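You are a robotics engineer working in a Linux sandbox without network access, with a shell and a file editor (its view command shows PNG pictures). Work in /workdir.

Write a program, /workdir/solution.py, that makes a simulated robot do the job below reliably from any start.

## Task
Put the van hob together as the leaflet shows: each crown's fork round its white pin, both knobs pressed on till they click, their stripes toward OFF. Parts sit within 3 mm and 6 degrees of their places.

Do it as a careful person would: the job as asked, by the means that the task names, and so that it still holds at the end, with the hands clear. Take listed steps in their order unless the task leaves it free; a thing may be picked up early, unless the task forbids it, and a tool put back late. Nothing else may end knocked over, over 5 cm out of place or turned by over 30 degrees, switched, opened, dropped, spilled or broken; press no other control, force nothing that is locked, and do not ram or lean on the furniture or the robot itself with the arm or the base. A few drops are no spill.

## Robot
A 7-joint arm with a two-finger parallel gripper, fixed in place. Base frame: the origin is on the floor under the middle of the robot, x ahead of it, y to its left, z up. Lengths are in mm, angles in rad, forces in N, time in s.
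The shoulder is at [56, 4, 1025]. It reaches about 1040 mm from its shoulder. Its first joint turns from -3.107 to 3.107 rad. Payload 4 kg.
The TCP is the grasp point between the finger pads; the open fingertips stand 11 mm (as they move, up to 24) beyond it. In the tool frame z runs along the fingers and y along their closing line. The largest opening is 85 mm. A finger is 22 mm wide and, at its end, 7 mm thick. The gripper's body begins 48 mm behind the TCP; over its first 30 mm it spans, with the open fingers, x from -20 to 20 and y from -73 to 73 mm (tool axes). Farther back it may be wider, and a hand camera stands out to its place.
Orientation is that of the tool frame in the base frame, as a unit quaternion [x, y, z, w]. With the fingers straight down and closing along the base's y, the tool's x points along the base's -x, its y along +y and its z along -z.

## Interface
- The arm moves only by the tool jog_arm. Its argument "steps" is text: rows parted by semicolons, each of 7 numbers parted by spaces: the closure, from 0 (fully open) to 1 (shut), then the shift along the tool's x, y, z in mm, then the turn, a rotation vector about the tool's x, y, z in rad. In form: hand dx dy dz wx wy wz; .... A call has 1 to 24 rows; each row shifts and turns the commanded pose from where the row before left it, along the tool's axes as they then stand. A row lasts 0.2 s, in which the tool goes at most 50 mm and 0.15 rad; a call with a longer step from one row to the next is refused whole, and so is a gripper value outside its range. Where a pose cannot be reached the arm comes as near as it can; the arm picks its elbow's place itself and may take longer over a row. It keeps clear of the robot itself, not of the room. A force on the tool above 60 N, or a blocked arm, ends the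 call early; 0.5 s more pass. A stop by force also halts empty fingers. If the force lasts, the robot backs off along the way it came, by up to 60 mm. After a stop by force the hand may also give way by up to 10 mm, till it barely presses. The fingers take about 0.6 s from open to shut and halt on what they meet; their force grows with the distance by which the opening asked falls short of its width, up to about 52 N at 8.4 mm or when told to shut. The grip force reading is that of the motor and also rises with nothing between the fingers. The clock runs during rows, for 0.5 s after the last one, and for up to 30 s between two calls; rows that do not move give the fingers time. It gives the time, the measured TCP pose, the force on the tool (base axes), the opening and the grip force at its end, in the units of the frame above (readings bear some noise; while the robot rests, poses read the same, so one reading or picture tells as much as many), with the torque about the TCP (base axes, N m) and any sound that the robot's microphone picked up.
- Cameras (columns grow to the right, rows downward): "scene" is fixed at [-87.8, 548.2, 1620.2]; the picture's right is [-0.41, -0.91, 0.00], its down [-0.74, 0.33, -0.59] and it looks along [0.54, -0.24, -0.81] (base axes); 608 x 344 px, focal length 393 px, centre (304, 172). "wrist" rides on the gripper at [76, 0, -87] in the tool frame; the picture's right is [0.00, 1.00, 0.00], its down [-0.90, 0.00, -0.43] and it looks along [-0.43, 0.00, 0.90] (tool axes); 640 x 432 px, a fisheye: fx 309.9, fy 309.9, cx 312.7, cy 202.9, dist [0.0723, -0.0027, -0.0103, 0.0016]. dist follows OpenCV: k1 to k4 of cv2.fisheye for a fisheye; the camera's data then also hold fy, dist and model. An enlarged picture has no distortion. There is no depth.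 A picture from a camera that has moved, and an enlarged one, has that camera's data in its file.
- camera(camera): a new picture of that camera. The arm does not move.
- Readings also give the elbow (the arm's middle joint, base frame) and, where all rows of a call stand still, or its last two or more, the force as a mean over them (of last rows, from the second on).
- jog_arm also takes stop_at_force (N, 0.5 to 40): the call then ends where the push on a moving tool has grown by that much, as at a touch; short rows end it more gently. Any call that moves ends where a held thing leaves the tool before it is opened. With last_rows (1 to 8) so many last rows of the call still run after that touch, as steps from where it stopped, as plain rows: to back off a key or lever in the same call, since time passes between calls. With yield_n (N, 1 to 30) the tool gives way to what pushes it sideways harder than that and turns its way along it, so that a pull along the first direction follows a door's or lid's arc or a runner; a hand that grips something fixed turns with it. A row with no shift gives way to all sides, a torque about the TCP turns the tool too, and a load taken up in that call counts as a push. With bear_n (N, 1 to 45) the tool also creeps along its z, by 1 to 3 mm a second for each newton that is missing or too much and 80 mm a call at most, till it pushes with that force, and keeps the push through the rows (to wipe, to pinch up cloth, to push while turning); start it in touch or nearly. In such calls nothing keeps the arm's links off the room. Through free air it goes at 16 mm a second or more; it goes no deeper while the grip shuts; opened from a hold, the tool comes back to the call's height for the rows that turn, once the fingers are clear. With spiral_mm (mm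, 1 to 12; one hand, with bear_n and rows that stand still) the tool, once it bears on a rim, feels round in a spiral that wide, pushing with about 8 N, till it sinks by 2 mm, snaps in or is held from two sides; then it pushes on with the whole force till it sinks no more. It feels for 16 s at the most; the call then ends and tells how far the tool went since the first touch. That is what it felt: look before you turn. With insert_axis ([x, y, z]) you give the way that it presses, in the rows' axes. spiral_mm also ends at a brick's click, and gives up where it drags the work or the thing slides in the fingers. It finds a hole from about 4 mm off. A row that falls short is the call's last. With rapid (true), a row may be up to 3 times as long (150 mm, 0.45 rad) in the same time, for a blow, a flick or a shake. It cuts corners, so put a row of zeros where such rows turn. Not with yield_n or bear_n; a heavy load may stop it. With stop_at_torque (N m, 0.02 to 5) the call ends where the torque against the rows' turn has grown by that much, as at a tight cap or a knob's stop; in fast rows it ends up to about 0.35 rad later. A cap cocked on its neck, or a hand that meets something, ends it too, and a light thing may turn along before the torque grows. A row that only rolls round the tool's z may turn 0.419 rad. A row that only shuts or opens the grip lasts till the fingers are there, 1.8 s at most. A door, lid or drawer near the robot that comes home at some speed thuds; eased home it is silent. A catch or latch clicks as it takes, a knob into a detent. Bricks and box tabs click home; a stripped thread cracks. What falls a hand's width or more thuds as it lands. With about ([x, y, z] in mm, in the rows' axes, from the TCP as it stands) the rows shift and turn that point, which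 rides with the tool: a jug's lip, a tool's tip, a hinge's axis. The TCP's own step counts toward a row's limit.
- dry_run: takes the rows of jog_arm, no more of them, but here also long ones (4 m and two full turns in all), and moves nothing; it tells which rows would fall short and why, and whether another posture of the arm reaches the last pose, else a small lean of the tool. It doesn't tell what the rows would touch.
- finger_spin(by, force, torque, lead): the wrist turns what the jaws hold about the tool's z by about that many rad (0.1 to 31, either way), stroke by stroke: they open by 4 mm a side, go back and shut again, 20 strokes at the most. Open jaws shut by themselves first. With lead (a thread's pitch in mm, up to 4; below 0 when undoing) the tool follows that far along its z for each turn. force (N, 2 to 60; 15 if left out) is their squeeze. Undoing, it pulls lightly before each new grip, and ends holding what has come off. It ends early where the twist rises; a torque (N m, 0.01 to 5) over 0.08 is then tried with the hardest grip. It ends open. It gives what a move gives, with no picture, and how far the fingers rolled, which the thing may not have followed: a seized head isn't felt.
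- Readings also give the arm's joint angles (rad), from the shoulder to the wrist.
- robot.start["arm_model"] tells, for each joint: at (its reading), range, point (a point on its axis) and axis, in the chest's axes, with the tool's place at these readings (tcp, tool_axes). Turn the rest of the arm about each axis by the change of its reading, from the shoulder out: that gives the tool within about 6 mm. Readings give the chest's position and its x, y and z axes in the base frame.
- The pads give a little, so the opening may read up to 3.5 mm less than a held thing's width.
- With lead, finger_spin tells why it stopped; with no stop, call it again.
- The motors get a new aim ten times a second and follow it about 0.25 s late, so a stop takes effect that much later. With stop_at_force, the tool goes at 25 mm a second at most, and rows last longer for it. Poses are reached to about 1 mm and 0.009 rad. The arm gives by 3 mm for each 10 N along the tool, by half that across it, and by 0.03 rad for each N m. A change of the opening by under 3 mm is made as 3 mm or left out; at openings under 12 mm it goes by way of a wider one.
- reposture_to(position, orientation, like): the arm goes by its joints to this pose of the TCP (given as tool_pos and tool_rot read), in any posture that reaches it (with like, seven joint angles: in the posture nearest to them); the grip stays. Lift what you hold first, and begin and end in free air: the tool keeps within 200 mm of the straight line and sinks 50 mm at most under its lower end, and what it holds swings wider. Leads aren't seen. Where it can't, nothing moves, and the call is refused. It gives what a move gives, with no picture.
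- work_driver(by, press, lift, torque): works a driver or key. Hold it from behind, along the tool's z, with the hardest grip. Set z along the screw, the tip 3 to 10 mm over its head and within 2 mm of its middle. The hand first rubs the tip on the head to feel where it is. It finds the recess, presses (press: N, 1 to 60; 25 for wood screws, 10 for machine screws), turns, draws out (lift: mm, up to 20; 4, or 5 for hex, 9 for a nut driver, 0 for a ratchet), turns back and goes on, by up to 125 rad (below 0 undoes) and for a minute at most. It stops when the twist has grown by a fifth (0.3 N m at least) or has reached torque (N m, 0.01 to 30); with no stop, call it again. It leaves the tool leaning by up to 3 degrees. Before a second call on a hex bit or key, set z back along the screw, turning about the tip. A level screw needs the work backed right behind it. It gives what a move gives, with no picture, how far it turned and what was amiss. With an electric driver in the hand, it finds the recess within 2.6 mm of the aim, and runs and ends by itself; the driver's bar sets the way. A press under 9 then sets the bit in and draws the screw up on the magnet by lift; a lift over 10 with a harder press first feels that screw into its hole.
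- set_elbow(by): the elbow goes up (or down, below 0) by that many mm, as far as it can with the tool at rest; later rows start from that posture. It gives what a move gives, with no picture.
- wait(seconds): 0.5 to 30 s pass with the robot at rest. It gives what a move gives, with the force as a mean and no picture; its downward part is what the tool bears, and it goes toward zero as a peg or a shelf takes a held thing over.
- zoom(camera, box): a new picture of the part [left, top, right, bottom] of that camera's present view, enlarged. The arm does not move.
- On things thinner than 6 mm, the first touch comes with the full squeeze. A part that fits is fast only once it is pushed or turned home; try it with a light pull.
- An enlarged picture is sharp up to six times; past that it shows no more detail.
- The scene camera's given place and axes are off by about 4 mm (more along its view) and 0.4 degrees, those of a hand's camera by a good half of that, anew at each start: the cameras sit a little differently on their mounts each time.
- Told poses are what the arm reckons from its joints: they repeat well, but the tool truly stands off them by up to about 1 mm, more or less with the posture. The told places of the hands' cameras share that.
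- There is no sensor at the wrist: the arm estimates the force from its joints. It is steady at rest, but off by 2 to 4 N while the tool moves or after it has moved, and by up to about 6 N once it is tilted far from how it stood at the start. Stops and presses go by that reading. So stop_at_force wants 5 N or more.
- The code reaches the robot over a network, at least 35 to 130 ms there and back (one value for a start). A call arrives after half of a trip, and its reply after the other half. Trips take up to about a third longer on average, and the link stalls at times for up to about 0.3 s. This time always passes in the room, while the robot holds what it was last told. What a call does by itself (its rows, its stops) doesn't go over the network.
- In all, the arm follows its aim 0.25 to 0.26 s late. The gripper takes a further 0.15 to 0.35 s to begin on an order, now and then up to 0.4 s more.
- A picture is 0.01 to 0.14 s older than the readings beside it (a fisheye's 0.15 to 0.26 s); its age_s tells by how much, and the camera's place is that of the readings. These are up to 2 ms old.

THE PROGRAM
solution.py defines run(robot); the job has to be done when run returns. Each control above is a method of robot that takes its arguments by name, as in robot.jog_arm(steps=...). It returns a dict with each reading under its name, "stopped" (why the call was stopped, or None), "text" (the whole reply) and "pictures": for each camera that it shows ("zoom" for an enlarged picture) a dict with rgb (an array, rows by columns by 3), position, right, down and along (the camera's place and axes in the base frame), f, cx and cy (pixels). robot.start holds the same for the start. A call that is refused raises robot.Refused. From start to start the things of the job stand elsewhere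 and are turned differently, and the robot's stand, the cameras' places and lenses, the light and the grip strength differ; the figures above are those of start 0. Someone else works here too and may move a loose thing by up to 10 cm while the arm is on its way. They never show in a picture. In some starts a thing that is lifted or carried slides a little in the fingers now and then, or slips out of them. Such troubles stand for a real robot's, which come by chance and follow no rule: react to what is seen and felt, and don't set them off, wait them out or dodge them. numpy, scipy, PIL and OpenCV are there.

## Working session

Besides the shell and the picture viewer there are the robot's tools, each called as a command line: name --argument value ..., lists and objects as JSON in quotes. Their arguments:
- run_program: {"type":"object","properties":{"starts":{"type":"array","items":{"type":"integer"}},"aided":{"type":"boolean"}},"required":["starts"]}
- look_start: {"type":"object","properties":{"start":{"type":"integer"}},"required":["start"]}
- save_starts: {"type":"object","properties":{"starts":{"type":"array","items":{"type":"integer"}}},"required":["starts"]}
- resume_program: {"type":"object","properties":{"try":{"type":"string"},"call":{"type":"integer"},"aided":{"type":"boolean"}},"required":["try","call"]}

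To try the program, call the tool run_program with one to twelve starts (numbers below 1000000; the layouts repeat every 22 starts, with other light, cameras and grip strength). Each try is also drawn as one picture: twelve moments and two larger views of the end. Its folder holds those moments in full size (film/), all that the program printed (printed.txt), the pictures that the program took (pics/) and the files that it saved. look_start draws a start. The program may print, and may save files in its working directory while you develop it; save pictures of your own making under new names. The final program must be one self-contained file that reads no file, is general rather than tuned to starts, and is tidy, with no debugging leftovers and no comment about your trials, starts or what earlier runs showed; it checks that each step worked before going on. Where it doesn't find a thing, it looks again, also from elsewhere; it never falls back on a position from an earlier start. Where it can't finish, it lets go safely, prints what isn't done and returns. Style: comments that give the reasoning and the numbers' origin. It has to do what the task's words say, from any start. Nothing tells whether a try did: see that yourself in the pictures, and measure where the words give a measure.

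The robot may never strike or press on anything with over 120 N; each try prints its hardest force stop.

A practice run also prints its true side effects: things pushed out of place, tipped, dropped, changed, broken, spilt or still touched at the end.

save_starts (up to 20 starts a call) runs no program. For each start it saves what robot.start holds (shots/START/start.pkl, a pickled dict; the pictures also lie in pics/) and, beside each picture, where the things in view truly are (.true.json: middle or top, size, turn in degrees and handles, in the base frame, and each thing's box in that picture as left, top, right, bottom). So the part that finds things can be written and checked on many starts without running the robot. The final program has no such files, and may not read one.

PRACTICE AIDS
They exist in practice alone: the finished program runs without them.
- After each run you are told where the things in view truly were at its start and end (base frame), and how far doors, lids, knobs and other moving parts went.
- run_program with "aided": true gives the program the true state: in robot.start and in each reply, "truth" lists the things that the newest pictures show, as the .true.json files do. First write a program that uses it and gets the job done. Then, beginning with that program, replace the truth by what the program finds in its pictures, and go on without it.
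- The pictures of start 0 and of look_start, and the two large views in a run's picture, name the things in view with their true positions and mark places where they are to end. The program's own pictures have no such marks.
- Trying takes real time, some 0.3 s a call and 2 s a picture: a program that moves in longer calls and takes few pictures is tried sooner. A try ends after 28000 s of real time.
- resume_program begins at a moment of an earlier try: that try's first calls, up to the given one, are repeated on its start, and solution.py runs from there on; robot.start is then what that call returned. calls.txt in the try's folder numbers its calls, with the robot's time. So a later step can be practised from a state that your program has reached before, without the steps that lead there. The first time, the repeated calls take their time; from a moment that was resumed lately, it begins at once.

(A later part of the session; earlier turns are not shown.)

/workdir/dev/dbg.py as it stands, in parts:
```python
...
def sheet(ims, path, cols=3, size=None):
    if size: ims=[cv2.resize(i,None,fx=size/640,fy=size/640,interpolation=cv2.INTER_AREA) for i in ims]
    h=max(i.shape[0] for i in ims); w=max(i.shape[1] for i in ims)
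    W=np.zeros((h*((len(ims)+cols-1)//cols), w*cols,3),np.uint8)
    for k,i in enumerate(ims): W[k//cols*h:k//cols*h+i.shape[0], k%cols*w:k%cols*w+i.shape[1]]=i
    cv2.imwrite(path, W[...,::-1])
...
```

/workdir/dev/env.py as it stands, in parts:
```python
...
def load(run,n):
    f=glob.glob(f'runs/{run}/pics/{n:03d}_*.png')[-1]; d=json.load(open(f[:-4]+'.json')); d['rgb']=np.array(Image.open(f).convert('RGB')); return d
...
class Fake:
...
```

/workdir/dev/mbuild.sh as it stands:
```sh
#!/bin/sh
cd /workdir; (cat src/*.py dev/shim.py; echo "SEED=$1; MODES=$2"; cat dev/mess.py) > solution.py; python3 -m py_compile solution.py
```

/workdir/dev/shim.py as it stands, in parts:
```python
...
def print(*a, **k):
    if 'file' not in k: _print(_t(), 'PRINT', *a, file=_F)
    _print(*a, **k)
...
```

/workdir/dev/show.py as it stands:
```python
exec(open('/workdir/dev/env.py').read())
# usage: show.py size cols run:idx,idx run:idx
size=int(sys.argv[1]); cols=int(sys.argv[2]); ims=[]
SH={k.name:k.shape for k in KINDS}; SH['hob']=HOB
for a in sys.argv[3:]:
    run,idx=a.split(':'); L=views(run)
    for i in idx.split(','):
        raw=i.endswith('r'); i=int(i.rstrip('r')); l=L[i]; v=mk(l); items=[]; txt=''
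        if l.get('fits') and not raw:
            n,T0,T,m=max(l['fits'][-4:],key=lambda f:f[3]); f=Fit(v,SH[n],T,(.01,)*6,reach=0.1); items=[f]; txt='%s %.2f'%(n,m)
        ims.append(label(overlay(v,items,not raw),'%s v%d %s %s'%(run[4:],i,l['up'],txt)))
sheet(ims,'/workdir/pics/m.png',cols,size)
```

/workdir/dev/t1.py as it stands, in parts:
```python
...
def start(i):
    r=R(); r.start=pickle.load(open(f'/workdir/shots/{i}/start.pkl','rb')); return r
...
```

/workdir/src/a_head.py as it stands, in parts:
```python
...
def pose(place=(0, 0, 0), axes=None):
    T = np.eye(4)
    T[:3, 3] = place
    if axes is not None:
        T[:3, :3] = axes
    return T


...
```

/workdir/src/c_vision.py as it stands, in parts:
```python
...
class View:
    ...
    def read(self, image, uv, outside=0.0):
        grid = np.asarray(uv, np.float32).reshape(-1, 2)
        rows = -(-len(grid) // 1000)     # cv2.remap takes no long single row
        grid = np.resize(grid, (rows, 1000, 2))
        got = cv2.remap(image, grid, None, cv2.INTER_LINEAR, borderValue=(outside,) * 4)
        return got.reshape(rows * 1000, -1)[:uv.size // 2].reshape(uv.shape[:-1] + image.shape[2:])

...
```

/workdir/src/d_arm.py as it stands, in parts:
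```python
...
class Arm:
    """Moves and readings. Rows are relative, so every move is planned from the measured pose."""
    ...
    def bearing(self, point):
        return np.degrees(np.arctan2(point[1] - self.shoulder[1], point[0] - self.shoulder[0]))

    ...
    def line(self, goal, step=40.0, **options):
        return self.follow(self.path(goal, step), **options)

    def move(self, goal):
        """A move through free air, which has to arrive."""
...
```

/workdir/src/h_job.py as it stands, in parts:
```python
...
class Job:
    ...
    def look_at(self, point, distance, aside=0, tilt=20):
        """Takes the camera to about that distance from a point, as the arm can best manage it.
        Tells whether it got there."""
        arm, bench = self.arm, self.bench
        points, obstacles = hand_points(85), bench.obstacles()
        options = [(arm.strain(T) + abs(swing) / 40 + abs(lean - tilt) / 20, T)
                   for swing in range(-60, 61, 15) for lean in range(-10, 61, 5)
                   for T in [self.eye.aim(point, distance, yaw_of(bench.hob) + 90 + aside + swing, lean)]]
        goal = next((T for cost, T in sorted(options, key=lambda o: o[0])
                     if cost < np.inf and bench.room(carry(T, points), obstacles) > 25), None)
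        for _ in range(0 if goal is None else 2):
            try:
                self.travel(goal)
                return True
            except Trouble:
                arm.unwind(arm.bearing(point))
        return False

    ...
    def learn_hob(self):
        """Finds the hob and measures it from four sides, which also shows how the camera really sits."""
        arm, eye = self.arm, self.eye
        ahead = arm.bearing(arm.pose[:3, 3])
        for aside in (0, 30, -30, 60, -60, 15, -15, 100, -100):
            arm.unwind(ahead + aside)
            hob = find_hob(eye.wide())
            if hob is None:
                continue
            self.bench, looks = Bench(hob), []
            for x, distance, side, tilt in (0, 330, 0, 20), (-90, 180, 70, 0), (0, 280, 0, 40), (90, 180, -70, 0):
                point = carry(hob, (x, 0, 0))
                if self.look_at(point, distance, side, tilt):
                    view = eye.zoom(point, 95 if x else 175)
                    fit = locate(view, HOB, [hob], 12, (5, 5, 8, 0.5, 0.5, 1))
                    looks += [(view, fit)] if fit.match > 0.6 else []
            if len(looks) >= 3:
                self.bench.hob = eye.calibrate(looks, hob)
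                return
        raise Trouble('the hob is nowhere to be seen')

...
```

run_program --starts '[22,23,24,25,26,27,28,30]'

```text
start 22: the program ran to its end; ended at 599 s after 381 calls; force stops 0; side effects: none; picture: runs/014_start22/film.png
truly, at the start (base frame, mm): large burner crown middle [602.0, 24.0, 750.0], turned 28.0 degrees; large burner lid middle [188.0, 468.0, 747.0], turned -75.0 degrees; small burner crown middle [283.0, 399.0, 750.0], turned -70.0 degrees; small burner lid middle [672.0, -47.0, 747.0], turned -128.0 degrees; pan support middle [346.0, 580.0, 764.0], turned -128.0 degrees; pan support middle [812.0, 105.0, 764.0], turned 37.0 degrees; hob knob middle [435.0, 168.0, 753.0], turned -82.0 degrees; hob knob middle [742.0, 6.0, 753.0], turned 80.0 degrees; van hob middle [569.0, 301.0, 771.0], turned -45.0 degrees
truly, at the end (base frame, mm): large burner crown middle [520.0, 378.0, 793.0], turned -44.0 degrees; large burner lid middle [524.0, 383.0, 804.0], turned -30.0 degrees; small burner crown middle [647.0, 251.0, 793.0], turned -44.0 degrees; small burner lid middle [651.0, 255.0, 804.0], turned -127.0 degrees; pan support middle [650.0, 255.0, 798.0], turned 135.0 degrees; pan support middle [524.0, 383.0, 798.0], turned 45.0 degrees; hob knob middle [487.0, 275.0, 797.0], turned -45.0 degrees; hob knob middle [544.0, 219.0, 797.0], turned -45.0 degrees; van hob middle [569.0, 301.0, 771.0], turned -45.0 degrees
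The hob is together.

start 23: the program ran to its end; ended at 630 s after 385 calls; force stops 0; side effects: none; picture: runs/014_start23/film.png
truly, at the start (base frame, mm): large burner crown middle [671.0, -36.0, 750.0], turned -125.0 degrees; large burner lid middle [455.0, 606.0, 747.0], turned 28.0 degrees; small burner crown middle [329.0, 284.0, 750.0], turned -108.0 degrees; small burner lid middle [782.0, -5.0, 747.0], turned -30.0 degrees; pan support middle [338.0, 489.0, 764.0], turned -138.0 degrees; pan support middle [895.0, 140.0, 764.0], turned 30.0 degrees; hob knob middle [494.0, 165.0, 753.0], turned 60.0 degrees; hob knob middle [581.0, 40.0, 753.0], turned 177.0 degrees; van hob middle [569.0, 301.0, 771.0], turned -45.0 degrees
truly, at the end (base frame, mm): large burner crown middle [520.0, 378.0, 793.0], turned -45.0 degrees; large burner lid middle [524.0, 382.0, 804.0], turned 12.0 degrees; small burner crown middle [647.0, 251.0, 793.0], turned -46.0 degrees; small burner lid middle [651.0, 255.0, 804.0], turned 0.0 degrees; pan support middle [524.0, 382.0, 798.0], turned -135.0 degrees; pan support middle [650.0, 255.0, 798.0], turned 135.0 degrees; hob knob middle [487.0, 275.0, 797.0], turned -45.0 degrees; hob knob middle [544.0, 219.0, 797.0], turned -45.0 degrees; van hob middle [569.0, 301.0, 771.0], turned -45.0 degrees
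The hob is together.

start 24: the program ran to its end; ended at 717 s after 430 calls; force stops 0; side effects: none; picture: runs/014_start24/film.png
truly, at the start (base frame, mm): large burner crown middle [743.0, -29.0, 750.0], turned 134.0 degrees; large burner lid middle [478.0, 159.0, 747.0], turned -13.0 degrees; small burner crown middle [236.0, 366.0, 750.0], turned 173.0 degrees; small burner lid middle [791.0, -125.0, 747.0], turned -14.0 degrees; pan support middle [501.0, 558.0, 764.0], turned -56.0 degrees; pan support middle [869.0, 54.0, 764.0], turned 54.0 degrees; hob knob middle [411.0, 393.0, 753.0], turned 68.0 degrees; hob knob middle [579.0, 36.0, 753.0], turned 96.0 degrees; terminal thumb nut middle [239.0, 539.0, 751.0], turned -45.0 degrees; terminal thumb nut middle [199.0, 578.0, 751.0], turned -45.0 degrees; terminal thumb nut middle [281.0, 581.0, 751.0], turned -45.0 degrees; terminal thumb nut middle [242.0, 621.0, 751.0], turned -45.0 degrees; copper cell link middle [141.0, 636.0, 746.0], turned -49.0 degrees; copper cell link middle [184.0, 679.0, 746.0], turned -44.0 degrees; terminal thumb nut middle [324.0, 624.0, 751.0], turned -45.0 degrees; terminal thumb nut middle [284.0, 663.0, 751.0], turned -45.0 degrees
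truly, at the end (base frame, mm): large burner crown middle [591.0, 308.0, 793.0], turned -46.0 degrees; large burner lid middle [595.0, 311.0, 804.0], turned 136.0 degrees; small burner crown middle [718.0, 180.0, 793.0], turned -46.0 degrees; small burner lid middle [721.0, 184.0, 804.0], turned 0.0 degrees; pan support middle [721.0, 184.0, 798.0], turned -135.0 degrees; pan support middle [595.0, 311.0, 798.0], turned 45.0 degrees; hob knob middle [558.0, 204.0, 797.0], turned -45.0 degrees; hob knob middle [614.0, 148.0, 797.0], turned -45.0 degrees; van hob middle [640.0, 230.0, 771.0], turned -45.0 degrees
Trying again: the small lid is not where it was.
Trying again: the arm stopped: stopped in row 3: the held thing left the tool; the commanded pose is now the measured one.
The hob is together.

start 25: the program ran to its end; ended at 619 s after 403 calls; force stops 0; side effects: none; picture: runs/014_start25/film.png
truly, at the start (base frame, mm): large burner crown middle [401.0, 206.0, 750.0], turned -58.0 degrees; large burner lid middle [322.0, 475.0, 747.0], turned 122.0 degrees; small burner crown middle [283.0, 329.0, 750.0], turned 9.0 degrees; small burner lid middle [727.0, -55.0, 747.0], turned -126.0 degrees; pan support middle [412.0, 594.0, 764.0], turned 72.0 degrees; pan support middle [832.0, 134.0, 764.0], turned -13.0 degrees; hob knob middle [347.0, 269.0, 753.0], turned -35.0 degrees; hob knob middle [593.0, 63.0, 753.0], turned -37.0 degrees; van hob middle [569.0, 301.0, 771.0], turned -45.0 degrees
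truly, at the end (base frame, mm): large burner crown middle [519.0, 378.0, 793.0], turned -44.0 degrees; large burner lid middle [523.0, 383.0, 804.0], turned 48.0 degrees; small burner crown middle [647.0, 251.0, 793.0], turned -45.0 degrees; small burner lid middle [651.0, 255.0, 804.0], turned -96.0 degrees; pan support middle [651.0, 255.0, 798.0], turned 45.0 degrees; pan support middle [523.0, 382.0, 798.0], turned -45.0 degrees; hob knob middle [544.0, 219.0, 797.0], turned -45.0 degrees; hob knob middle [487.0, 275.0, 797.0], turned -45.0 degrees; van hob middle [569.0, 301.0, 771.0], turned -45.0 degrees
Trying again: the large lid is not where it was.
The hob is together.

start 26: the program ran to its end; ended at 673 s after 401 calls; force stops 0; side effects: none; picture: runs/014_start26/film.png
truly, at the start (base frame, mm): large burner crown middle [651.0, 23.0, 750.0], turned -1.0 degrees; large burner lid middle [316.0, 243.0, 747.0], turned -87.0 degrees; small burner crown middle [260.0, 330.0, 750.0], turned 50.0 degrees; small burner lid middle [674.0, -98.0, 747.0], turned -44.0 degrees; pan support middle [384.0, 530.0, 764.0], turned 149.0 degrees; pan support middle [805.0, 130.0, 764.0], turned -53.0 degrees; hob knob middle [215.0, 383.0, 753.0], turned 43.0 degrees; hob knob middle [413.0, 126.0, 753.0], turned 51.0 degrees; terminal thumb nut middle [133.0, 574.0, 751.0], turned -45.0 degrees; terminal thumb nut middle [175.0, 617.0, 751.0], turned -45.0 degrees; terminal thumb nut middle [93.0, 614.0, 751.0], turned -45.0 degrees; terminal thumb nut middle [218.0, 659.0, 751.0], turned -45.0 degrees; terminal thumb nut middle [136.0, 656.0, 751.0], turned -45.0 degrees; terminal thumb nut middle [178.0, 699.0, 751.0], turned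 -45.0 degrees; copper cell link middle [35.0, 672.0, 746.0], turned -49.0 degrees; copper cell link middle [78.0, 714.0, 746.0], turned -44.0 degrees
truly, at the end (base frame, mm): large burner crown middle [484.0, 343.0, 793.0], turned -44.0 degrees; large burner lid middle [488.0, 347.0, 804.0], turned 63.0 degrees; small burner crown middle [611.0, 215.0, 793.0], turned -45.0 degrees; small burner lid middle [616.0, 219.0, 804.0], turned 29.0 degrees; pan support middle [616.0, 220.0, 798.0], turned -135.0 degrees; pan support middle [488.0, 347.0, 798.0], turned 45.0 degrees; hob knob middle [452.0, 240.0, 797.0], turned -44.0 degrees; hob knob middle [508.0, 183.0, 797.0], turned -45.0 degrees; van hob middle [534.0, 265.0, 771.0], turned -45.0 degrees
Trying again: the small lid is not where it was.
The hob is together.

start 27: the program ran to its end; ended at 21 s after 17 calls; force stops 0; side effects: none; picture: runs/014_start27/film.png
truly, at the start (base frame, mm): large burner crown middle [687.0, -84.0, 750.0], turned 172.0 degrees; large burner lid middle [425.0, 125.0, 747.0], turned -118.0 degrees; small burner crown middle [363.0, 417.0, 750.0], turned 132.0 degrees; small burner lid middle [554.0, 12.0, 747.0], turned 131.0 degrees; pan support middle [426.0, 607.0, 764.0], turned -96.0 degrees; pan support middle [804.0, 67.0, 764.0], turned -84.0 degrees; hob knob middle [481.0, 77.0, 753.0], turned -36.0 degrees; hob knob middle [617.0, -29.0, 753.0], turned -26.0 degrees; terminal thumb nut middle [133.0, 574.0, 751.0], turned -45.0 degrees; terminal thumb nut middle [175.0, 617.0, 751.0], turned -45.0 degrees; terminal thumb nut middle [93.0, 614.0, 751.0], turned -45.0 degrees; terminal thumb nut middle [136.0, 656.0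, 751.0], turned -45.0 degrees; terminal thumb nut middle [218.0, 659.0, 751.0], turned -45.0 degrees; terminal thumb nut middle [178.0, 699.0, 751.0], turned -45.0 degrees; copper cell link middle [35.0, 672.0, 746.0], turned -49.0 degrees; copper cell link middle [78.0, 714.0, 746.0], turned -44.0 degrees
truly, at the end (base frame, mm): large burner crown middle [687.0, -84.0, 750.0], turned 172.0 degrees; large burner lid middle [425.0, 125.0, 747.0], turned -118.0 degrees; small burner crown middle [363.0, 417.0, 750.0], turned 132.0 degrees; small burner lid middle [554.0, 12.0, 747.0], turned 131.0 degrees; pan support middle [426.0, 607.0, 764.0], turned -96.0 degrees; pan support middle [804.0, 67.0, 764.0], turned -84.0 degrees; hob knob middle [481.0, 77.0, 753.0], turned -36.0 degrees; hob knob middle [617.0, -29.0, 753.0], turned -26.0 degrees; terminal thumb nut middle [133.0, 574.0, 751.0], turned -45.0 degrees; terminal thumb nut middle [93.0, 614.0, 751.0], turned -45.0 degrees
Stopped: the arm does not get to [ -59.  382. 1100.].
Not done: large crown, small crown, large lid, small lid, left pan support, right pan support, left knob, right knob.

start 28: the program ran to its end; ended at 708 s after 441 calls; force stops 0; side effects: none; picture: runs/014_start28/film.png
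truly, at the start (base frame, mm): large burner crown middle [675.0, -46.0, 750.0], turned -56.0 degrees; large burner lid middle [349.0, 403.0, 747.0], turned -133.0 degrees; small burner crown middle [285.0, 356.0, 750.0], turned 120.0 degrees; small burner lid middle [541.0, 36.0, 747.0], turned -91.0 degrees; pan support middle [462.0, 591.0, 764.0], turned 92.0 degrees; pan support middle [872.0, 35.0, 764.0], turned 138.0 degrees; hob knob middle [227.0, 393.0, 753.0], turned -94.0 degrees; hob knob middle [794.0, -83.0, 753.0], turned 95.0 degrees; van hob middle [569.0, 230.0, 771.0], turned -45.0 degrees
truly, at the end (base frame, mm): large burner crown middle [519.0, 307.0, 793.0], turned -46.0 degrees; large burner lid middle [524.0, 311.0, 804.0], turned 107.0 degrees; small burner crown middle [647.0, 180.0, 793.0], turned -44.0 degrees; small burner lid middle [651.0, 184.0, 804.0], turned -152.0 degrees; pan support middle [650.0, 184.0, 798.0], turned 45.0 degrees; pan support middle [524.0, 312.0, 798.0], turned -135.0 degrees; hob knob middle [487.0, 204.0, 797.0], turned -45.0 degrees; hob knob middle [544.0, 148.0, 797.0], turned -45.0 degrees; van hob middle [569.0, 230.0, 771.0], turned -45.0 degrees
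Trying again: the arm stopped: stopped in row 2: the held thing left the tool; the commanded pose is now the measured one.
Trying again: the arm stopped: stopped in row 6: the held thing left the tool; the commanded pose is now the measured one.
The hob is together.

start 30: the program ran to its end; ended at 633 s after 388 calls; force stops 0; side effects: none; picture: runs/014_start30/film.png
truly, at the start (base frame, mm): large burner crown middle [668.0, -60.0, 750.0], turned 35.0 degrees; large burner lid middle [308.0, 343.0, 747.0], turned -31.0 degrees; small burner crown middle [199.0, 415.0, 750.0], turned -105.0 degrees; small burner lid middle [781.0, -109.0, 747.0], turned -31.0 degrees; pan support middle [380.0, 541.0, 764.0], turned 161.0 degrees; pan support middle [874.0, 93.0, 764.0], turned 76.0 degrees; hob knob middle [754.0, 26.0, 753.0], turned 45.0 degrees; hob knob middle [516.0, 107.0, 753.0], turned 167.0 degrees; van hob middle [605.0, 265.0, 771.0], turned -45.0 degrees
truly, at the end (base frame, mm): large burner crown middle [555.0, 343.0, 793.0], turned -44.0 degrees; large burner lid middle [558.0, 347.0, 804.0], turned 29.0 degrees; small burner crown middle [682.0, 215.0, 793.0], turned -44.0 degrees; small burner lid middle [686.0, 219.0, 804.0], turned 3.0 degrees; pan support middle [686.0, 220.0, 798.0], turned 45.0 degrees; pan support middle [558.0, 346.0, 798.0], turned 45.0 degrees; hob knob middle [579.0, 183.0, 797.0], turned -46.0 degrees; hob knob middle [523.0, 240.0, 797.0], turned -46.0 degrees; van hob middle [605.0, 265.0, 771.0], turned -45.0 degrees
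The hob is together.
```

```bash
cd /workdir && cat runs/014_start27/dev.txt | cut -c1-250; cat runs/014_start27/calls.txt | cut -c1-160; ls runs/014_start27/pics; python3 dev/show.py 560 3 014_start27:0r,1r,2r
```

```text
  11.5 EXC reposture_to Trouble('reposture_to was refused: it found no way there; nothing moved')
  13.5    call jog_arm  | out of reach, approached as far as the arm can: row 6 (row 6: the arm would meet the robot's body; short by 26.0 mm and 0.07 rad) F [2.8, 1.0, -0.2] gap 85.3 at [-17.3, 384.5, 1100.1]
  14.4    call set_elbow  | out of reach, approached as far as the arm can: row 1 F [2.7, 1.0, -0.2] gap 85.3 at [-16.9, 384.4, 1100.2]
  15.2    call jog_arm  | out of reach, approached as far as the arm can: row 1 (row 1: the arm would meet the robot's body; short by 11.0 mm and 0.035 rad) F [2.6, 1.0, -0.2] gap 85.3 at [-16.9, 384.4, 1100.1]
  16.2    call set_elbow  | out of reach, approached as far as the arm can: row 1 F [2.7, 1.0, -0.1] gap 85.3 at [-16.9, 384.4, 1100.1]
  17.0    call jog_arm  | out of reach, approached as far as the arm can: row 1 (row 1: the arm would meet the robot's body; short by 11.0 mm and 0.035 rad) F [2.7, 1.0, -0.2] gap 85.3 at [-16.9, 384.4, 1100.1]
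  17.9    call set_elbow  | out of reach, approached as far as the arm can: row 1 F [2.7, 1.0, -0.2] gap 85.3 at [-16.9, 384.4, 1100.1]
  17.9 TROUBLE in learn_hob the arm does not get to [ -59.  382. 1100.]
  17.9 PRINT Stopped: the arm does not get to [ -59.  382. 1100.].
  21.2 PRINT Not done: large crown, small crown, large lid, small lid, left pan support, right pan support, left knob, right knob.
1 1.0 s jog_arm
2 2.2 s jog_arm
3 8.2 s reposture_to
4 9.3 s wait
5 9.4 s camera
6 10.5 s jog_arm
7 11.5 s jog_arm
8 13.5 s jog_arm
9 14.4 s set_elbow
10 15.2 s jog_arm
11 16.2 s set_elbow
12 17.0 s jog_arm
13 17.9 s set_elbow
14 18.9 s jog_arm
15 19.9 s jog_arm
16 21.2 s reposture_to
000_scene.json
000_scene.png
000_wrist.json
000_wrist.png
006_wrist.json
006_wrist.pngTraceback (most recent call last):
  File "/workdir/dev/show.py", line 8, in <module>
    raw=i.endswith('r'); i=int(i.rstrip('r')); l=L[i]; v=mk(l); items=[]; txt=''
                                                 ~^^^
IndexError: list index out of range
```

View /workdir/pics/m.png

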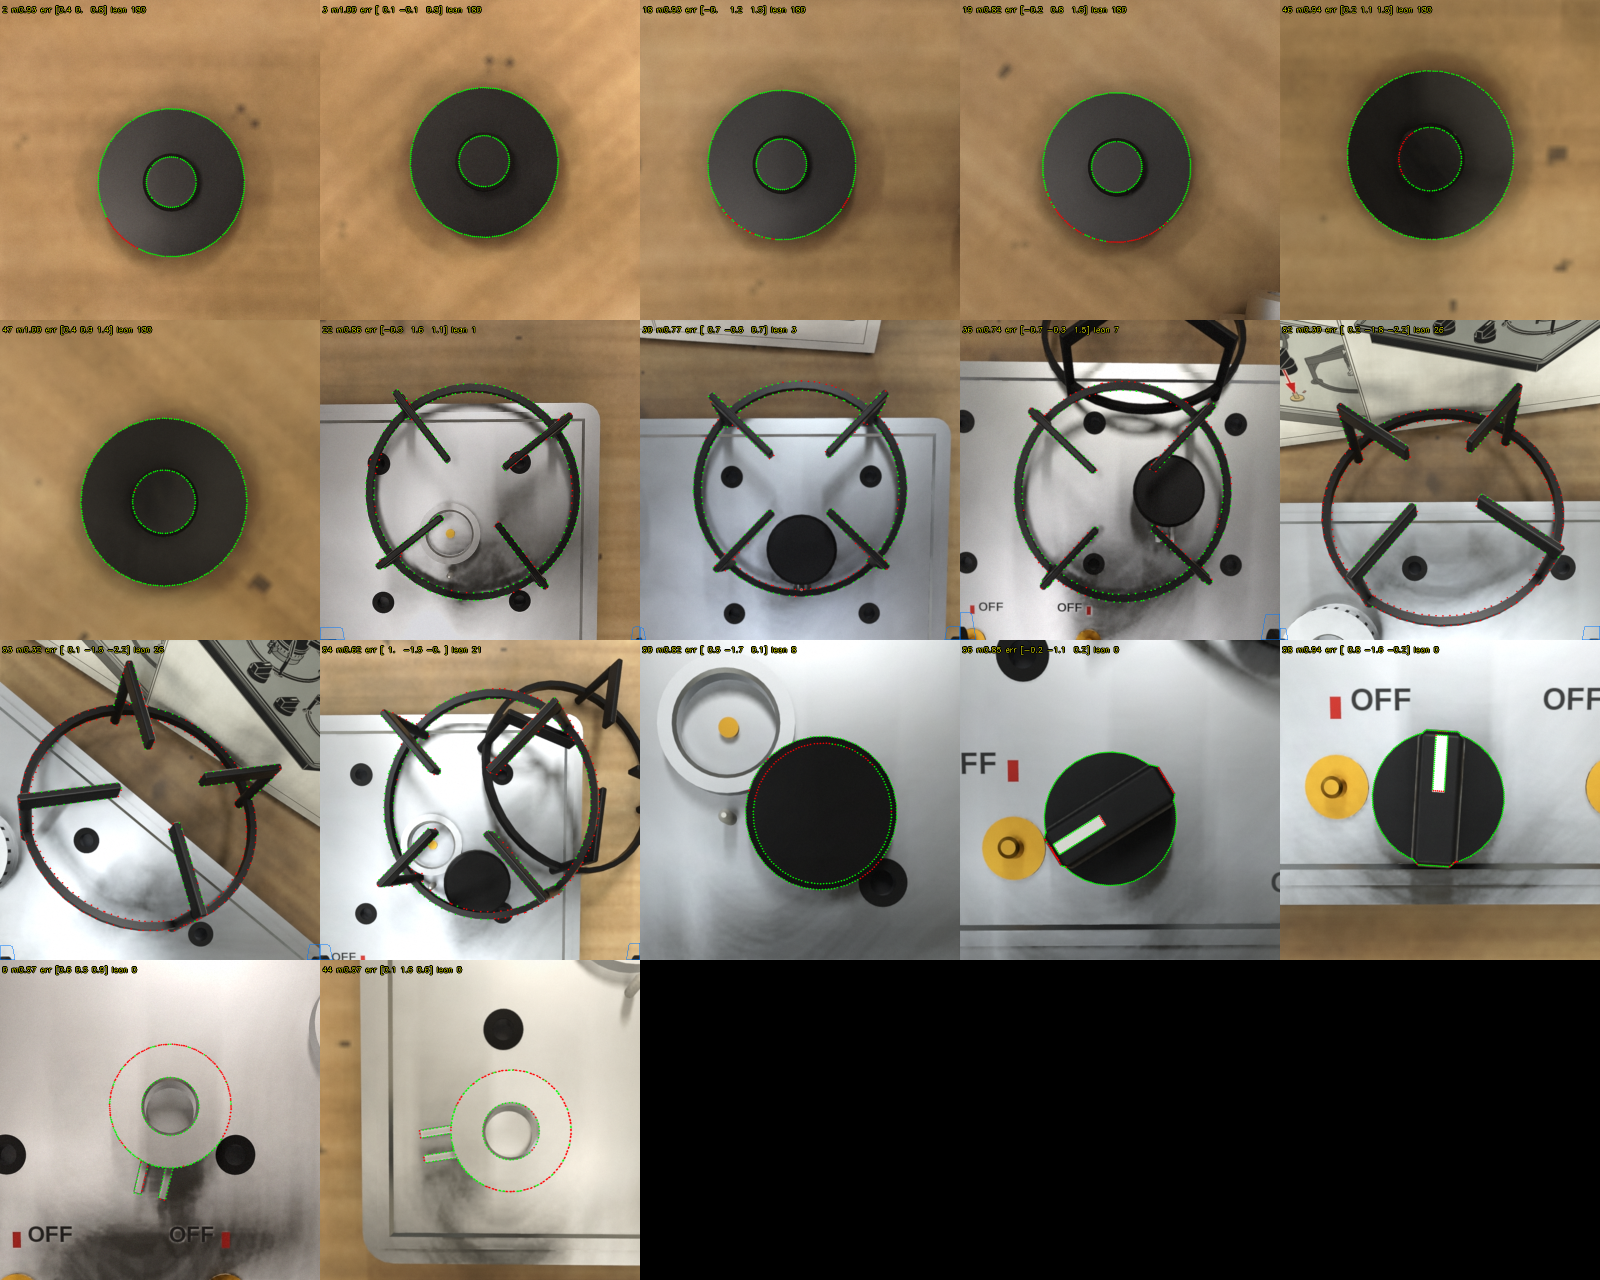

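```bash
cd /workdir && python3 - <<'E'
exec(open('dev/env.py').read())
ims=[np.array(Image.open('runs/014_start27/pics/%s.png'%n).convert('RGB')) for n in ('000_scene','000_wrist','006_wrist')]
sheet(ims,'pics/m.png',3)
for i in range(20):
    a=Arm(Fake(i)); print(i, a.pose[:3,3].round(), round(a.bearing(a.pose[:3,3])), a.shoulder.round(), end=' | ')
E
```

```text
0 [ 441.  -39. 1040.] -6 [  60.   -0. 1025.] | 1 [ 225.  378. 1038.] 66 [  60.    0. 1025.] | 2 [525. -82. 997.] -10 [  60.    0. 1025.] | 3 [ 114.  446. 1036.] 83 [  60.   -0. 1025.] | 4 [ 439.  136. 1099.] 20 [  60.    0. 1025.] | 5 [ 446.  311. 1053.] 39 [  60.    0. 1025.] | 6 [ 220.  391. 1025.] 68 [  60.   -0. 1025.] | 7 [ 485.  245. 1041.] 30 [  60.    0. 1025.] | 8 [ 459.  -11. 1084.] -2 [  60.    0. 1025.] | 9 [ 454. -117. 1053.] -16 [  60.   -0. 1025.] | 10 [ 510. -188.  998.] -23 [  60.   -0. 1025.] | 11 [ 447. -103. 1099.] -15 [  60.   -0. 1025.] | 12 [ 460.  -25. 1054.] -4 [  60.   -0. 1025.] | 13 [ 416.  201. 1080.] 29 [  60.    0. 1025.] | 14 [ 537.  -78. 1003.] -9 [  60.    0. 1025.] | 15 [ 432.  -36. 1081.] -6 [  60.    0. 1025.] | 16 [ 355.  318. 1076.] 47 [  60.    0. 1025.] | 17 [ 459.  -31. 1071.] -5 [  60.    0. 1025.] | 18 [ 297.  351. 1038.] 56 [  60.    0. 1025.] | 19 [ 460.    4. 1074.] 1 [  60.    0. 1025.] | 
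```

View /workdir/pics/m.png

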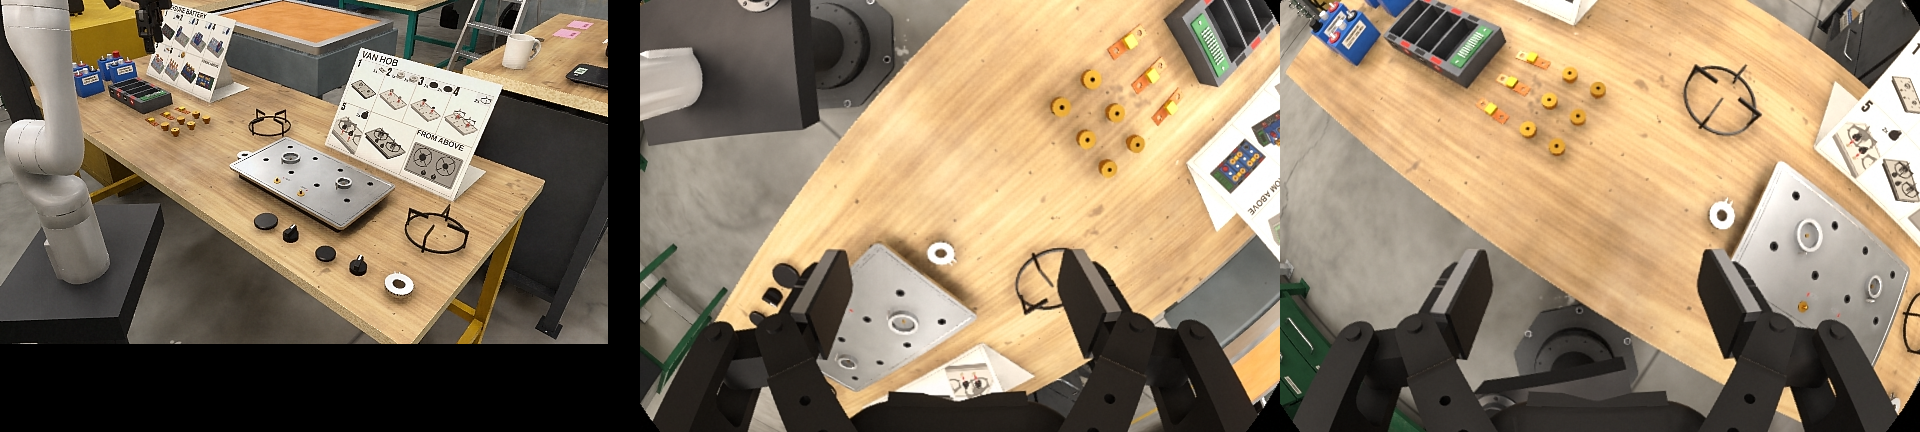

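```bash
cd /workdir && python3 - <<'E'
exec(open('dev/env.py').read())
HB={0:(587,318),1:(587,319),2:(658,248),3:(587,318),4:(552,283),5:(552,283),6:(587,248),7:(658,319),8:(623,283),9:(623,283),10:(658,248),11:(623,283),12:(552,283),13:(552,283),14:(587,319),15:(552,354),16:(623,354),17:(552,354),18:(552,354),19:(623,354)}
for i in range(20):
    r=Fake(i); a=Arm(r); s=r.start['pictures']['scene']
    print(i, round(a.bearing(np.array(s['position'])+1000*np.array(s['along']))), round(a.bearing(HB[i])), end=' | ')
print()
for r in sorted(glob.glob('runs/01[34]_start*')+glob.glob('runs/009_start*')):
    L=pickle.load(open(r+'/log.pkl','rb')); print(r[5:], sum(l['tag']=='learn_hob' and l['pic'].get('dist') is not None for l in L), end=' | ')
E
for s in 24 28; do grep -v "see_seat\|see_held\|convey\|sits True" runs/014_start$s/dev.txt | cut -c1-210; done
```

```text
0 38 31 | 1 -5 31 | 2 62 23 | 3 26 31 | 4 -7 30 | 5 14 30 | 6 38 25 | 7 2 28 | 8 27 27 | 9 18 27 | 10 10 23 | 11 32 27 | 12 36 30 | 13 37 30 | 14 38 31 | 15 43 36 | 16 26 32 | 17 47 36 | 18 30 36 | 19 38 32 | 
009_start10 1 | 009_start12 1 | 009_start13 1 | 009_start14 1 | 009_start15 1 | 009_start16 1 | 009_start17 1 | 009_start18 1 | 009_start19 1 | 009_start5 1 | 009_start8 1 | 013_start1 1 | 013_start11 1 | 013_start13 1 | 013_start14 1 | 013_start17 1 | 013_start2 1 | 013_start4 1 | 013_start6 1 | 013_start7 1 | 013_start9 1 | 014_start22 1 | 014_start23 1 | 014_start24 1 | 014_start25 1 | 014_start26 1 | 014_start27 1 | 014_start28 1 | 014_start30 1 |   28.5 learn_hob (657.2 247.7 782.4 y-45.2 l0.0) mount [ 0.04 -3.49  8.03 -0.06  0.04 -0.25]
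  52.5 survey small lid:0.69(789,-123) pan support:0.65(866,54) knob:0.62(409,391) large lid:0.60(476,159) large crown:0.59(737,-31) pan support:0.57(500,555) knob:0.57(579,36) small crown:0.46(235,359) knob:0.
  60.0 rest_fit large crown v10 at (737,-31,740) [m0.98 t0.81 l0] -> (738.4 -32.8 740.6 y43.7 l0.0)
  60.0 way_to_seat heading -165 tilt 0 twist 0 width 52 j7 -2.1
  81.6 take m0.91 d[-0.5   0.08 -0.18  0.08 -0.08  0.01] gap 52.0 grip 41
 111.7 lower height -0.0 at [-1.15  0.15 -0.04  0.08 -0.28  0.02] F [-0.5, -0.4, 7.9]
 116.2 fit_part === done large crown cpu 2
 129.9 rest_fit small crown v17 at (235,359,740) [m0.98 t0.85 l0] -> (235.2 359.9 740.6 y82.5 l0.0)
 129.9 way_to_seat heading -165 tilt 5 twist 0 width 41 j7 -2.7
 149.5 take m0.87 d[ 0.08  0.34 -0.05  0.05 -0.08  0.17] gap 40.4 grip 41
 184.9 lower height -0.0 at [-0.59  0.45 -0.02 -0.14 -0.12 -0.11] F [-0.8, -1.3, 6.4]
 189.3 fit_part === done small crown cpu 3
 202.8 rest_fit large lid v24 at (478,158,740) [m0.97 t1.00 l0] -> (477.5 159.2 740.0 y-0.0 l0.0)
 202.8 way_to_seat heading 0 tilt 15 twist 0 width 56 j7 -2.7
 222.4 take m0.87 d[-0.25 -0.12  0.38  0.01  0.03 -0.  ] gap 55.6 grip 32
 244.1 lower height -0.2 at [ 0.68 -0.48 -0.14  0.03 -0.18 -0.03] F [0.2, 1.3, 5.5]
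 248.5 fit_part === done large lid cpu 4
 262.2 rest_fit small lid v31 at (789,-123,740) [m1.00 t1.00 l0] -> (790.8 -124.5 739.9 y-0.0 l0.0)
 262.2 way_to_seat heading 0 tilt 15 twist 0 width 44 j7 -0.1
 269.4 TROUBLE in take the small lid is not where it was
 269.4 PRINT Trying again: the small lid is not where it was.
 272.5 back_off done at [ 784.4 -123.8  861.1]
 285.8 fallen_sightings v33 round [ 791. -125.  740.]: (818,-72) (882,7) cpu 5
 288.8 rest_fit small lid v34 at (818,-72,740) [m1.00 t1.00 l0] -> (816.7 -72.8 740.0 y-0.0 l0.0)
 288.8 way_to_seat heading 0 tilt 15 twist 0 width 44 j7 0.1
 305.8 take m0.78 d[ 0.18 -0.16  0.06 -0.    0.01 -0.05] gap 43.6 grip 32
 330.1    call jog_arm stopped in row 11: touch |  F [0.3, 1.1, 2.7] gap 43.6 at [716.5, 182.3, 824.0]
 331.1 lower height 0.2 at [ 0.02 -0.31  0.19 -0.09  0.03 -0.2 ] F [0.8, 2.4, 1.2]
 335.2 fit_part === done small lid cpu 5
 350.2 rest_fit pan support v41 at (868,55,740) [m0.89 t0.87 l0][m0.90 t0.88 l0] -> (868.5 54.4 739.2 y9.1 l0.1)
 350.2 way_to_seat heading 0 tilt 20 twist 0 width 4 j7 0.1
 371.4 take m0.95 d[-0.18 -0.12  0.07  0.01  0.07  0.02] gap 4.0 grip 39
 374.4    call jog_arm stopped in row 3: the held thing left the tool |  F [0.5, 0.9, -1.7] gap 0.0 at [815.4, 57.7, 836.8]
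 374.4 PRINT Trying again: the arm stopped: stopped in row 3: the held thing left the tool; the commanded pose is now the measured one.
 377.7 back_off done at [815.3  57.8 887.2]
 391.8 fallen_sightings v44 round [858.  65. 740.]: (858,56) (954,184) cpu 23
 408.2 rest_fit pan support v45 at (858,56,740) [m0.90 t0.85 l0][m0.88 t0.85 l0] -> (857.2 57.0 739.3 y97.4 l0.1)
 408.2 way_to_seat heading 0 tilt 20 twist 0 width 4 j7 0.1
 431.0 take m0.95 d[-0.33 -0.35 -0.26 -0.01  0.07  0.04] gap 4.0 grip 38
 461.4    call jog_arm stopped in row 13: touch |  F [0.8, -0.1, 1.7] gap 4.0 at [550.1, 310.8, 834.2]
 462.4 lower height 0.2 at [ 1.11  0.08  0.44 -0.08 -0.35 -0.01] F [0.7, -0.2, 1.7]
 466.5 fit_part === done pan support cpu 29
 481.7 rest_fit pan support v52 at (500,558,740) [m0.83 t0.79 l0][m0.84 t0.84 l0] -> (500.5 557.3 739.1 y-11.4 l0.0)
 481.7 way_to_seat heading 0 tilt 20 twist 0 width 4 j7 0.8
 502.3 take m0.95 d[ 0.07 -0.02  0.36  0.06  0.07 -0.03] gap 4.0 grip 38
 536.1    call jog_arm stopped in row 12: touch |  F [-0.5, 1.8, 0.4] gap 4.0 at [678.7, 184.3, 834.6]
 537.2 lower height -0.1 at [-0.12 -0.17  0.07 -0.22 -0.22 -0.09] F [-0.1, 0.8, 1.6]
 541.3 fit_part === done pan support cpu 34
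 554.2 rest_fit knob v59 at (410,393,740) [m0.97 t0.87 l0] -> (410.3 392.5 740.3 y158.2 l0.1)
 554.2 way_to_seat heading 0 tilt 0 twist 0 width 12 j7 1.9
 573.6 take m0.95 d[ 0.24 -0.41 -0.12  0.01  0.2  -0.05] gap 12.0 grip 42
 596.4    call jog_arm stopped in row 14: touch |  F [0.9, -0.9, 2.4] gap 12.0 at [556.9, 203.9, 822.8]
 601.2 lower height 1.6 at [ 0.53 -0.14  1.58 -0.08 -0.12  0.23] F [-0.5, -0.1, 10.8]
 606.8    call jog_arm  | heard: snap F [-1.5, -1.7, 21.3] gap 12.0 at [557.0, 204.1, 821.3]
 608.0 press True F [0.1, 0.4, 12.3]
 612.5 fit_part === done knob cpu 35
 626.0 rest_fit knob v66 at (579,36,740) [m0.93 t0.86 l0] -> (578.7 35.9 740.8 y-174.6 l0.1)
 626.0 way_to_seat heading 180 tilt 0 twist 0 width 12 j7 0.0
 643.5 take m0.97 d[ 0.03  0.22 -0.48 -0.01 -0.02  0.02] gap 12.0 grip 42
 660.6    call jog_arm stopped in row 14: touch |  F [0.5, -0.2, 0.4] gap 12.0 at [614.2, 147.5, 827.5]
 661.7 lower height 1.2 at [ 0.25 -0.22  1.21 -0.29 -0.23 -0.06] F [0.5, 0.1, 0.5]
 672.8    call jog_arm  | heard: snap F [-5.0, -2.0, 25.9] gap 12.0 at [614.1, 147.3, 826.4]
 674.2 press True F [-1.2, -1.5, 14.3]
 678.7 fit_part === done knob cpu 36
 717.2 PRINT The hob is together.
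  28.2 learn_hob (586.2 247.9 782.8 y-45.0 l0.0) mount [ 0.86  1.23 -5.4  -0.25 -0.22 -0.12]
  50.5 survey small lid:0.73(540,36) large lid:0.71(349,402) knob:0.61(794,-82) large crown:0.59(678,-42) small crown:0.58(280,353) knob:0.55(226,392) pan support:0.54(869,34) pan support:0.39(461,590) knob:0.3
  59.5 rest_fit large crown v10 at (678,-42,740) [m0.98 t0.81 l0] -> (678.9 -43.2 741.3 y-146.1 l0.0)
  59.5 way_to_seat heading 165 tilt 5 twist 0 width 52 j7 0.4
  75.1    call jog_arm stopped in row 2: the held thing left the tool |  F [0.7, 0.6, -1.5] gap 46.5 at [678.1, -43.7, 785.1]
  75.1 TROUBLE in take the arm stopped: stopped in row 2: the held thing left the tool; the commanded pose is now the measured one
  75.1 PRINT Trying again: the arm stopped: stopped in row 2: the held thing left the tool; the commanded pose is now the measured one.
  77.8 back_off done at [678.1 -43.9 835.7]
  90.1 fallen_sightings v12 round [680. -43. 740.]: (679,-39) (823,52) (539,28) (787,-91) (791,-71) (819,16) (647,48) cpu 9
  99.2 rest_fit large crown v13 at (679,-39,740) [m0.98 t0.82 l0] -> (679.0 -41.3 741.1 y-146.3 l0.0)
  99.2 way_to_seat heading -165 tilt 5 twist 0 width 52 j7 1.0
 114.6 take m0.90 d[-0.32  0.1  -0.22  0.04 -0.12 -0.03] gap 52.0 grip 34
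 143.8    call jog_arm stopped in row 14: touch |  F [0.9, -0.1, 0.9] gap 52.0 at [521.7, 309.5, 814.2]
 144.9 lower height 0.3 at [ 0.48  0.09  0.28 -0.03 -0.    0.1 ] F [0.8, -0.4, 0.7]
 148.9 fit_part === done large crown cpu 10
 161.8 rest_fit small crown v20 at (280,353,740) [m0.97 t0.84 l0] -> (279.5 353.1 741.4 y30.5 l0.0)
 161.8 way_to_seat heading 165 tilt 5 twist 0 width 41 j7 2.5
 181.2 take m0.87 d[ 0.07 -0.09 -0.27 -0.06 -0.13 -0.12] gap 40.5 grip 30
 184.3    call jog_arm stopped in row 6: the held thing left the tool |  F [1.0, 1.1, -0.8] gap 35.2 at [316.9, 336.6, 785.6]
 184.3 PRINT Trying again: the arm stopped: stopped in row 6: the held thing left the tool; the commanded pose is now the measured one.
 187.1 back_off done at [316.3 336.5 835.6]
 201.1 fallen_sightings v23 round [314. 337. 740.]: (301,344) (225,388) (225,212) (377,296) (353,404) (177,260) (341,408) cpu 18
 210.7 rest_fit small crown v24 at (301,344,740) [m0.97 t0.85 l0] -> (300.4 343.1 740.8 y19.8 l0.2)
 210.7 way_to_seat heading 165 tilt 5 twist 0 width 41 j7 2.4
 229.5 take m0.89 d[-0.12  0.3   0.56 -0.   -0.21  0.07] gap 40.5 grip 30
 259.8 lower height 0.2 at [-0.01  0.66  0.18  0.1  -0.07 -0.22] F [0.6, -1.6, 6.6]
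 264.2 fit_part === done small crown cpu 19
 277.1 rest_fit large lid v31 at (349,403,740) [m0.85 t1.00 l0][m0.87 t1.00 l1] -> (348.0 403.6 740.4 y0.0 l0.0)
 277.1 way_to_seat heading 0 tilt 15 twist 0 width 56 j7 1.7
 295.6 take m0.71 d[-0.05  0.16 -0.07 -0.03  0.05 -0.  ] gap 55.5 grip 26
 316.4    call jog_arm stopped in row 11: touch |  F [1.2, -1.5, -0.3] gap 55.5 at [517.8, 312.1, 821.2]
 317.5 lower height -0.1 at [ 0.11  0.43 -0.09  0.1   0.01  0.4 ] F [1.0, -1.6, -0.2]
 321.4 fit_part === done large lid cpu 20
 334.5 rest_fit small lid v38 at (539,37,740) [m1.00 t1.00 l0] -> (540.7 36.8 740.2 y-0.0 l0.0)
 334.5 way_to_seat heading 0 tilt 15 twist 0 width 44 j7 1.8
 350.4 take m0.81 d[-0.12 -0.06  0.22  0.    0.03  0.08] gap 43.5 grip 25
 371.2 lower height 0.3 at [ 0.67 -0.3   0.28 -0.01 -0.11 -0.09] F [0.6, -0.5, 3.1]
 375.6 fit_part === done small lid cpu 21
 389.4 rest_fit pan support v45 at (871,36,740) [m0.92 t0.87 l0] -> (871.3 35.2 739.7 y3.2 l0.0)
 389.4 way_to_seat heading 0 tilt 20 twist 0 width 4 j7 0.0
 406.5 take m0.94 d[ 0.31 -0.16  0.13  0.04 -0.01  0.04] gap 4.0 grip 40
 438.8    call jog_arm stopped in row 13: touch |  F [0.4, -1.8, 0.0] gap 4.0 at [523.3, 266.8, 834.5]
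 439.9 lower height -0.2 at [ 0.21 -0.17 -0.1  -0.18 -0.11  0.14] F [0.4, -1.8, -0.5]
 444.3 fit_part === done pan support cpu 22
 460.9 rest_fit pan support v52 at (461,590,740) [m0.87 t0.85 l0][m0.87 t0.82 l0] -> (461.0 591.0 739.6 y46.8 l0.0)
 460.9 way_to_seat heading 0 tilt 15 twist 0 width 4 j7 -0.2
 481.9 take m0.84 d[ 0.14  0.38  0.27  0.04  0.11 -0.07] gap 4.0 grip 40
 519.2 lower height -0.1 at [ 0.41  0.38 -0.11 -0.11 -0.01  0.03] F [1.0, -0.3, 5.2]
 524.0 fit_part === done pan support cpu 27
 536.8 rest_fit knob v59 at (226,393,740) [m0.95 t0.88 l0] -> (226.3 393.4 740.8 y-3.5 l0.3)
 536.8 way_to_seat heading 0 tilt 0 twist 0 width 12 j7 -1.2
 553.8 take m0.96 d[ 0.44  0.09 -0.33 -0.03  0.01 -0.07] gap 12.0 grip 44
 579.2    call jog_arm stopped in row 14: touch |  F [-0.1, -0.8, 0.3] gap 12.0 at [487.4, 204.5, 823.2]
 580.2 lower height 1.4 at [ 0.19 -0.46  1.44  0.06  0.29  0.18] F [0.2, -0.8, 0.0]
 589.8    call jog_arm  | heard: snap F [-5.9, -3.1, 24.6] gap 12.0 at [487.0, 205.1, 822.1]
 591.1 press True F [-3.2, -1.6, 12.9]
 595.5 fit_part === done knob cpu 28
 609.5 rest_fit knob v66 at (794,-82,740) [m0.95 t0.86 l0] -> (793.5 -82.7 740.3 y-175.2 l0.3)
 609.5 way_to_seat heading 180 tilt 10 twist 0 width 12 j7 0.2
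 626.7 take m0.90 d[-0.12  0.14  0.26  0.02  0.02 -0.01] gap 12.0 grip 44
 652.9    call jog_arm stopped in row 14: touch |  F [-0.6, -0.7, 0.5] gap 12.0 at [547.3, 151.3, 825.1]
 654.0 lower height 1.3 at [ 0.28 -0.46  1.24 -0.23 -0.26 -0.14] F [-0.5, -0.7, 0.3]
 667.6    call jog_arm  | heard: snap F [-12.0, -0.7, 37.4] gap 12.0 at [547.3, 151.5, 823.6]
 669.1 press True F [-4.9, -0.4, 15.8]
 673.5 fit_part === done knob cpu 29
 707.5 PRINT The hob is together.
```

```bash
cd /workdir && python3 - <<'E'
p='src/h_job.py'; s=open(p).read()
s=s.replace("""        ahead = arm.bearing(arm.pose[:3, 3])
        for aside in (0, 30, -30, 60, -60, 15, -15, 100, -100):
""","""        scene = arm.robot.start['pictures']['scene']    # too coarse to measure on, but aimed at the work
        ahead = arm.bearing(np.add(scene['position'], np.multiply(scene['along'], 1000)))
        for aside in (0, 30, -30, 15, -15, 45, -45, 60, -60, 90, -90):
""")
open(p,'w').write(s)
p='src/d_arm.py'; s=open(p).read()
s=s.replace("""        except Trouble:
            self.move(T)
""","""        except Trouble:
            self.line(T)    # as near as it comes
""")
open(p,'w').write(s)
E
dev/mbuild.sh 1 "['flip','path','high','seat']"; grep -n "bench.placed\|_real_fit_part" dev/mess.py
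```

```text
42:_real_fit_part = Job.fit_part
46:    try: return _real_fit_part(self, kind, seat)
```

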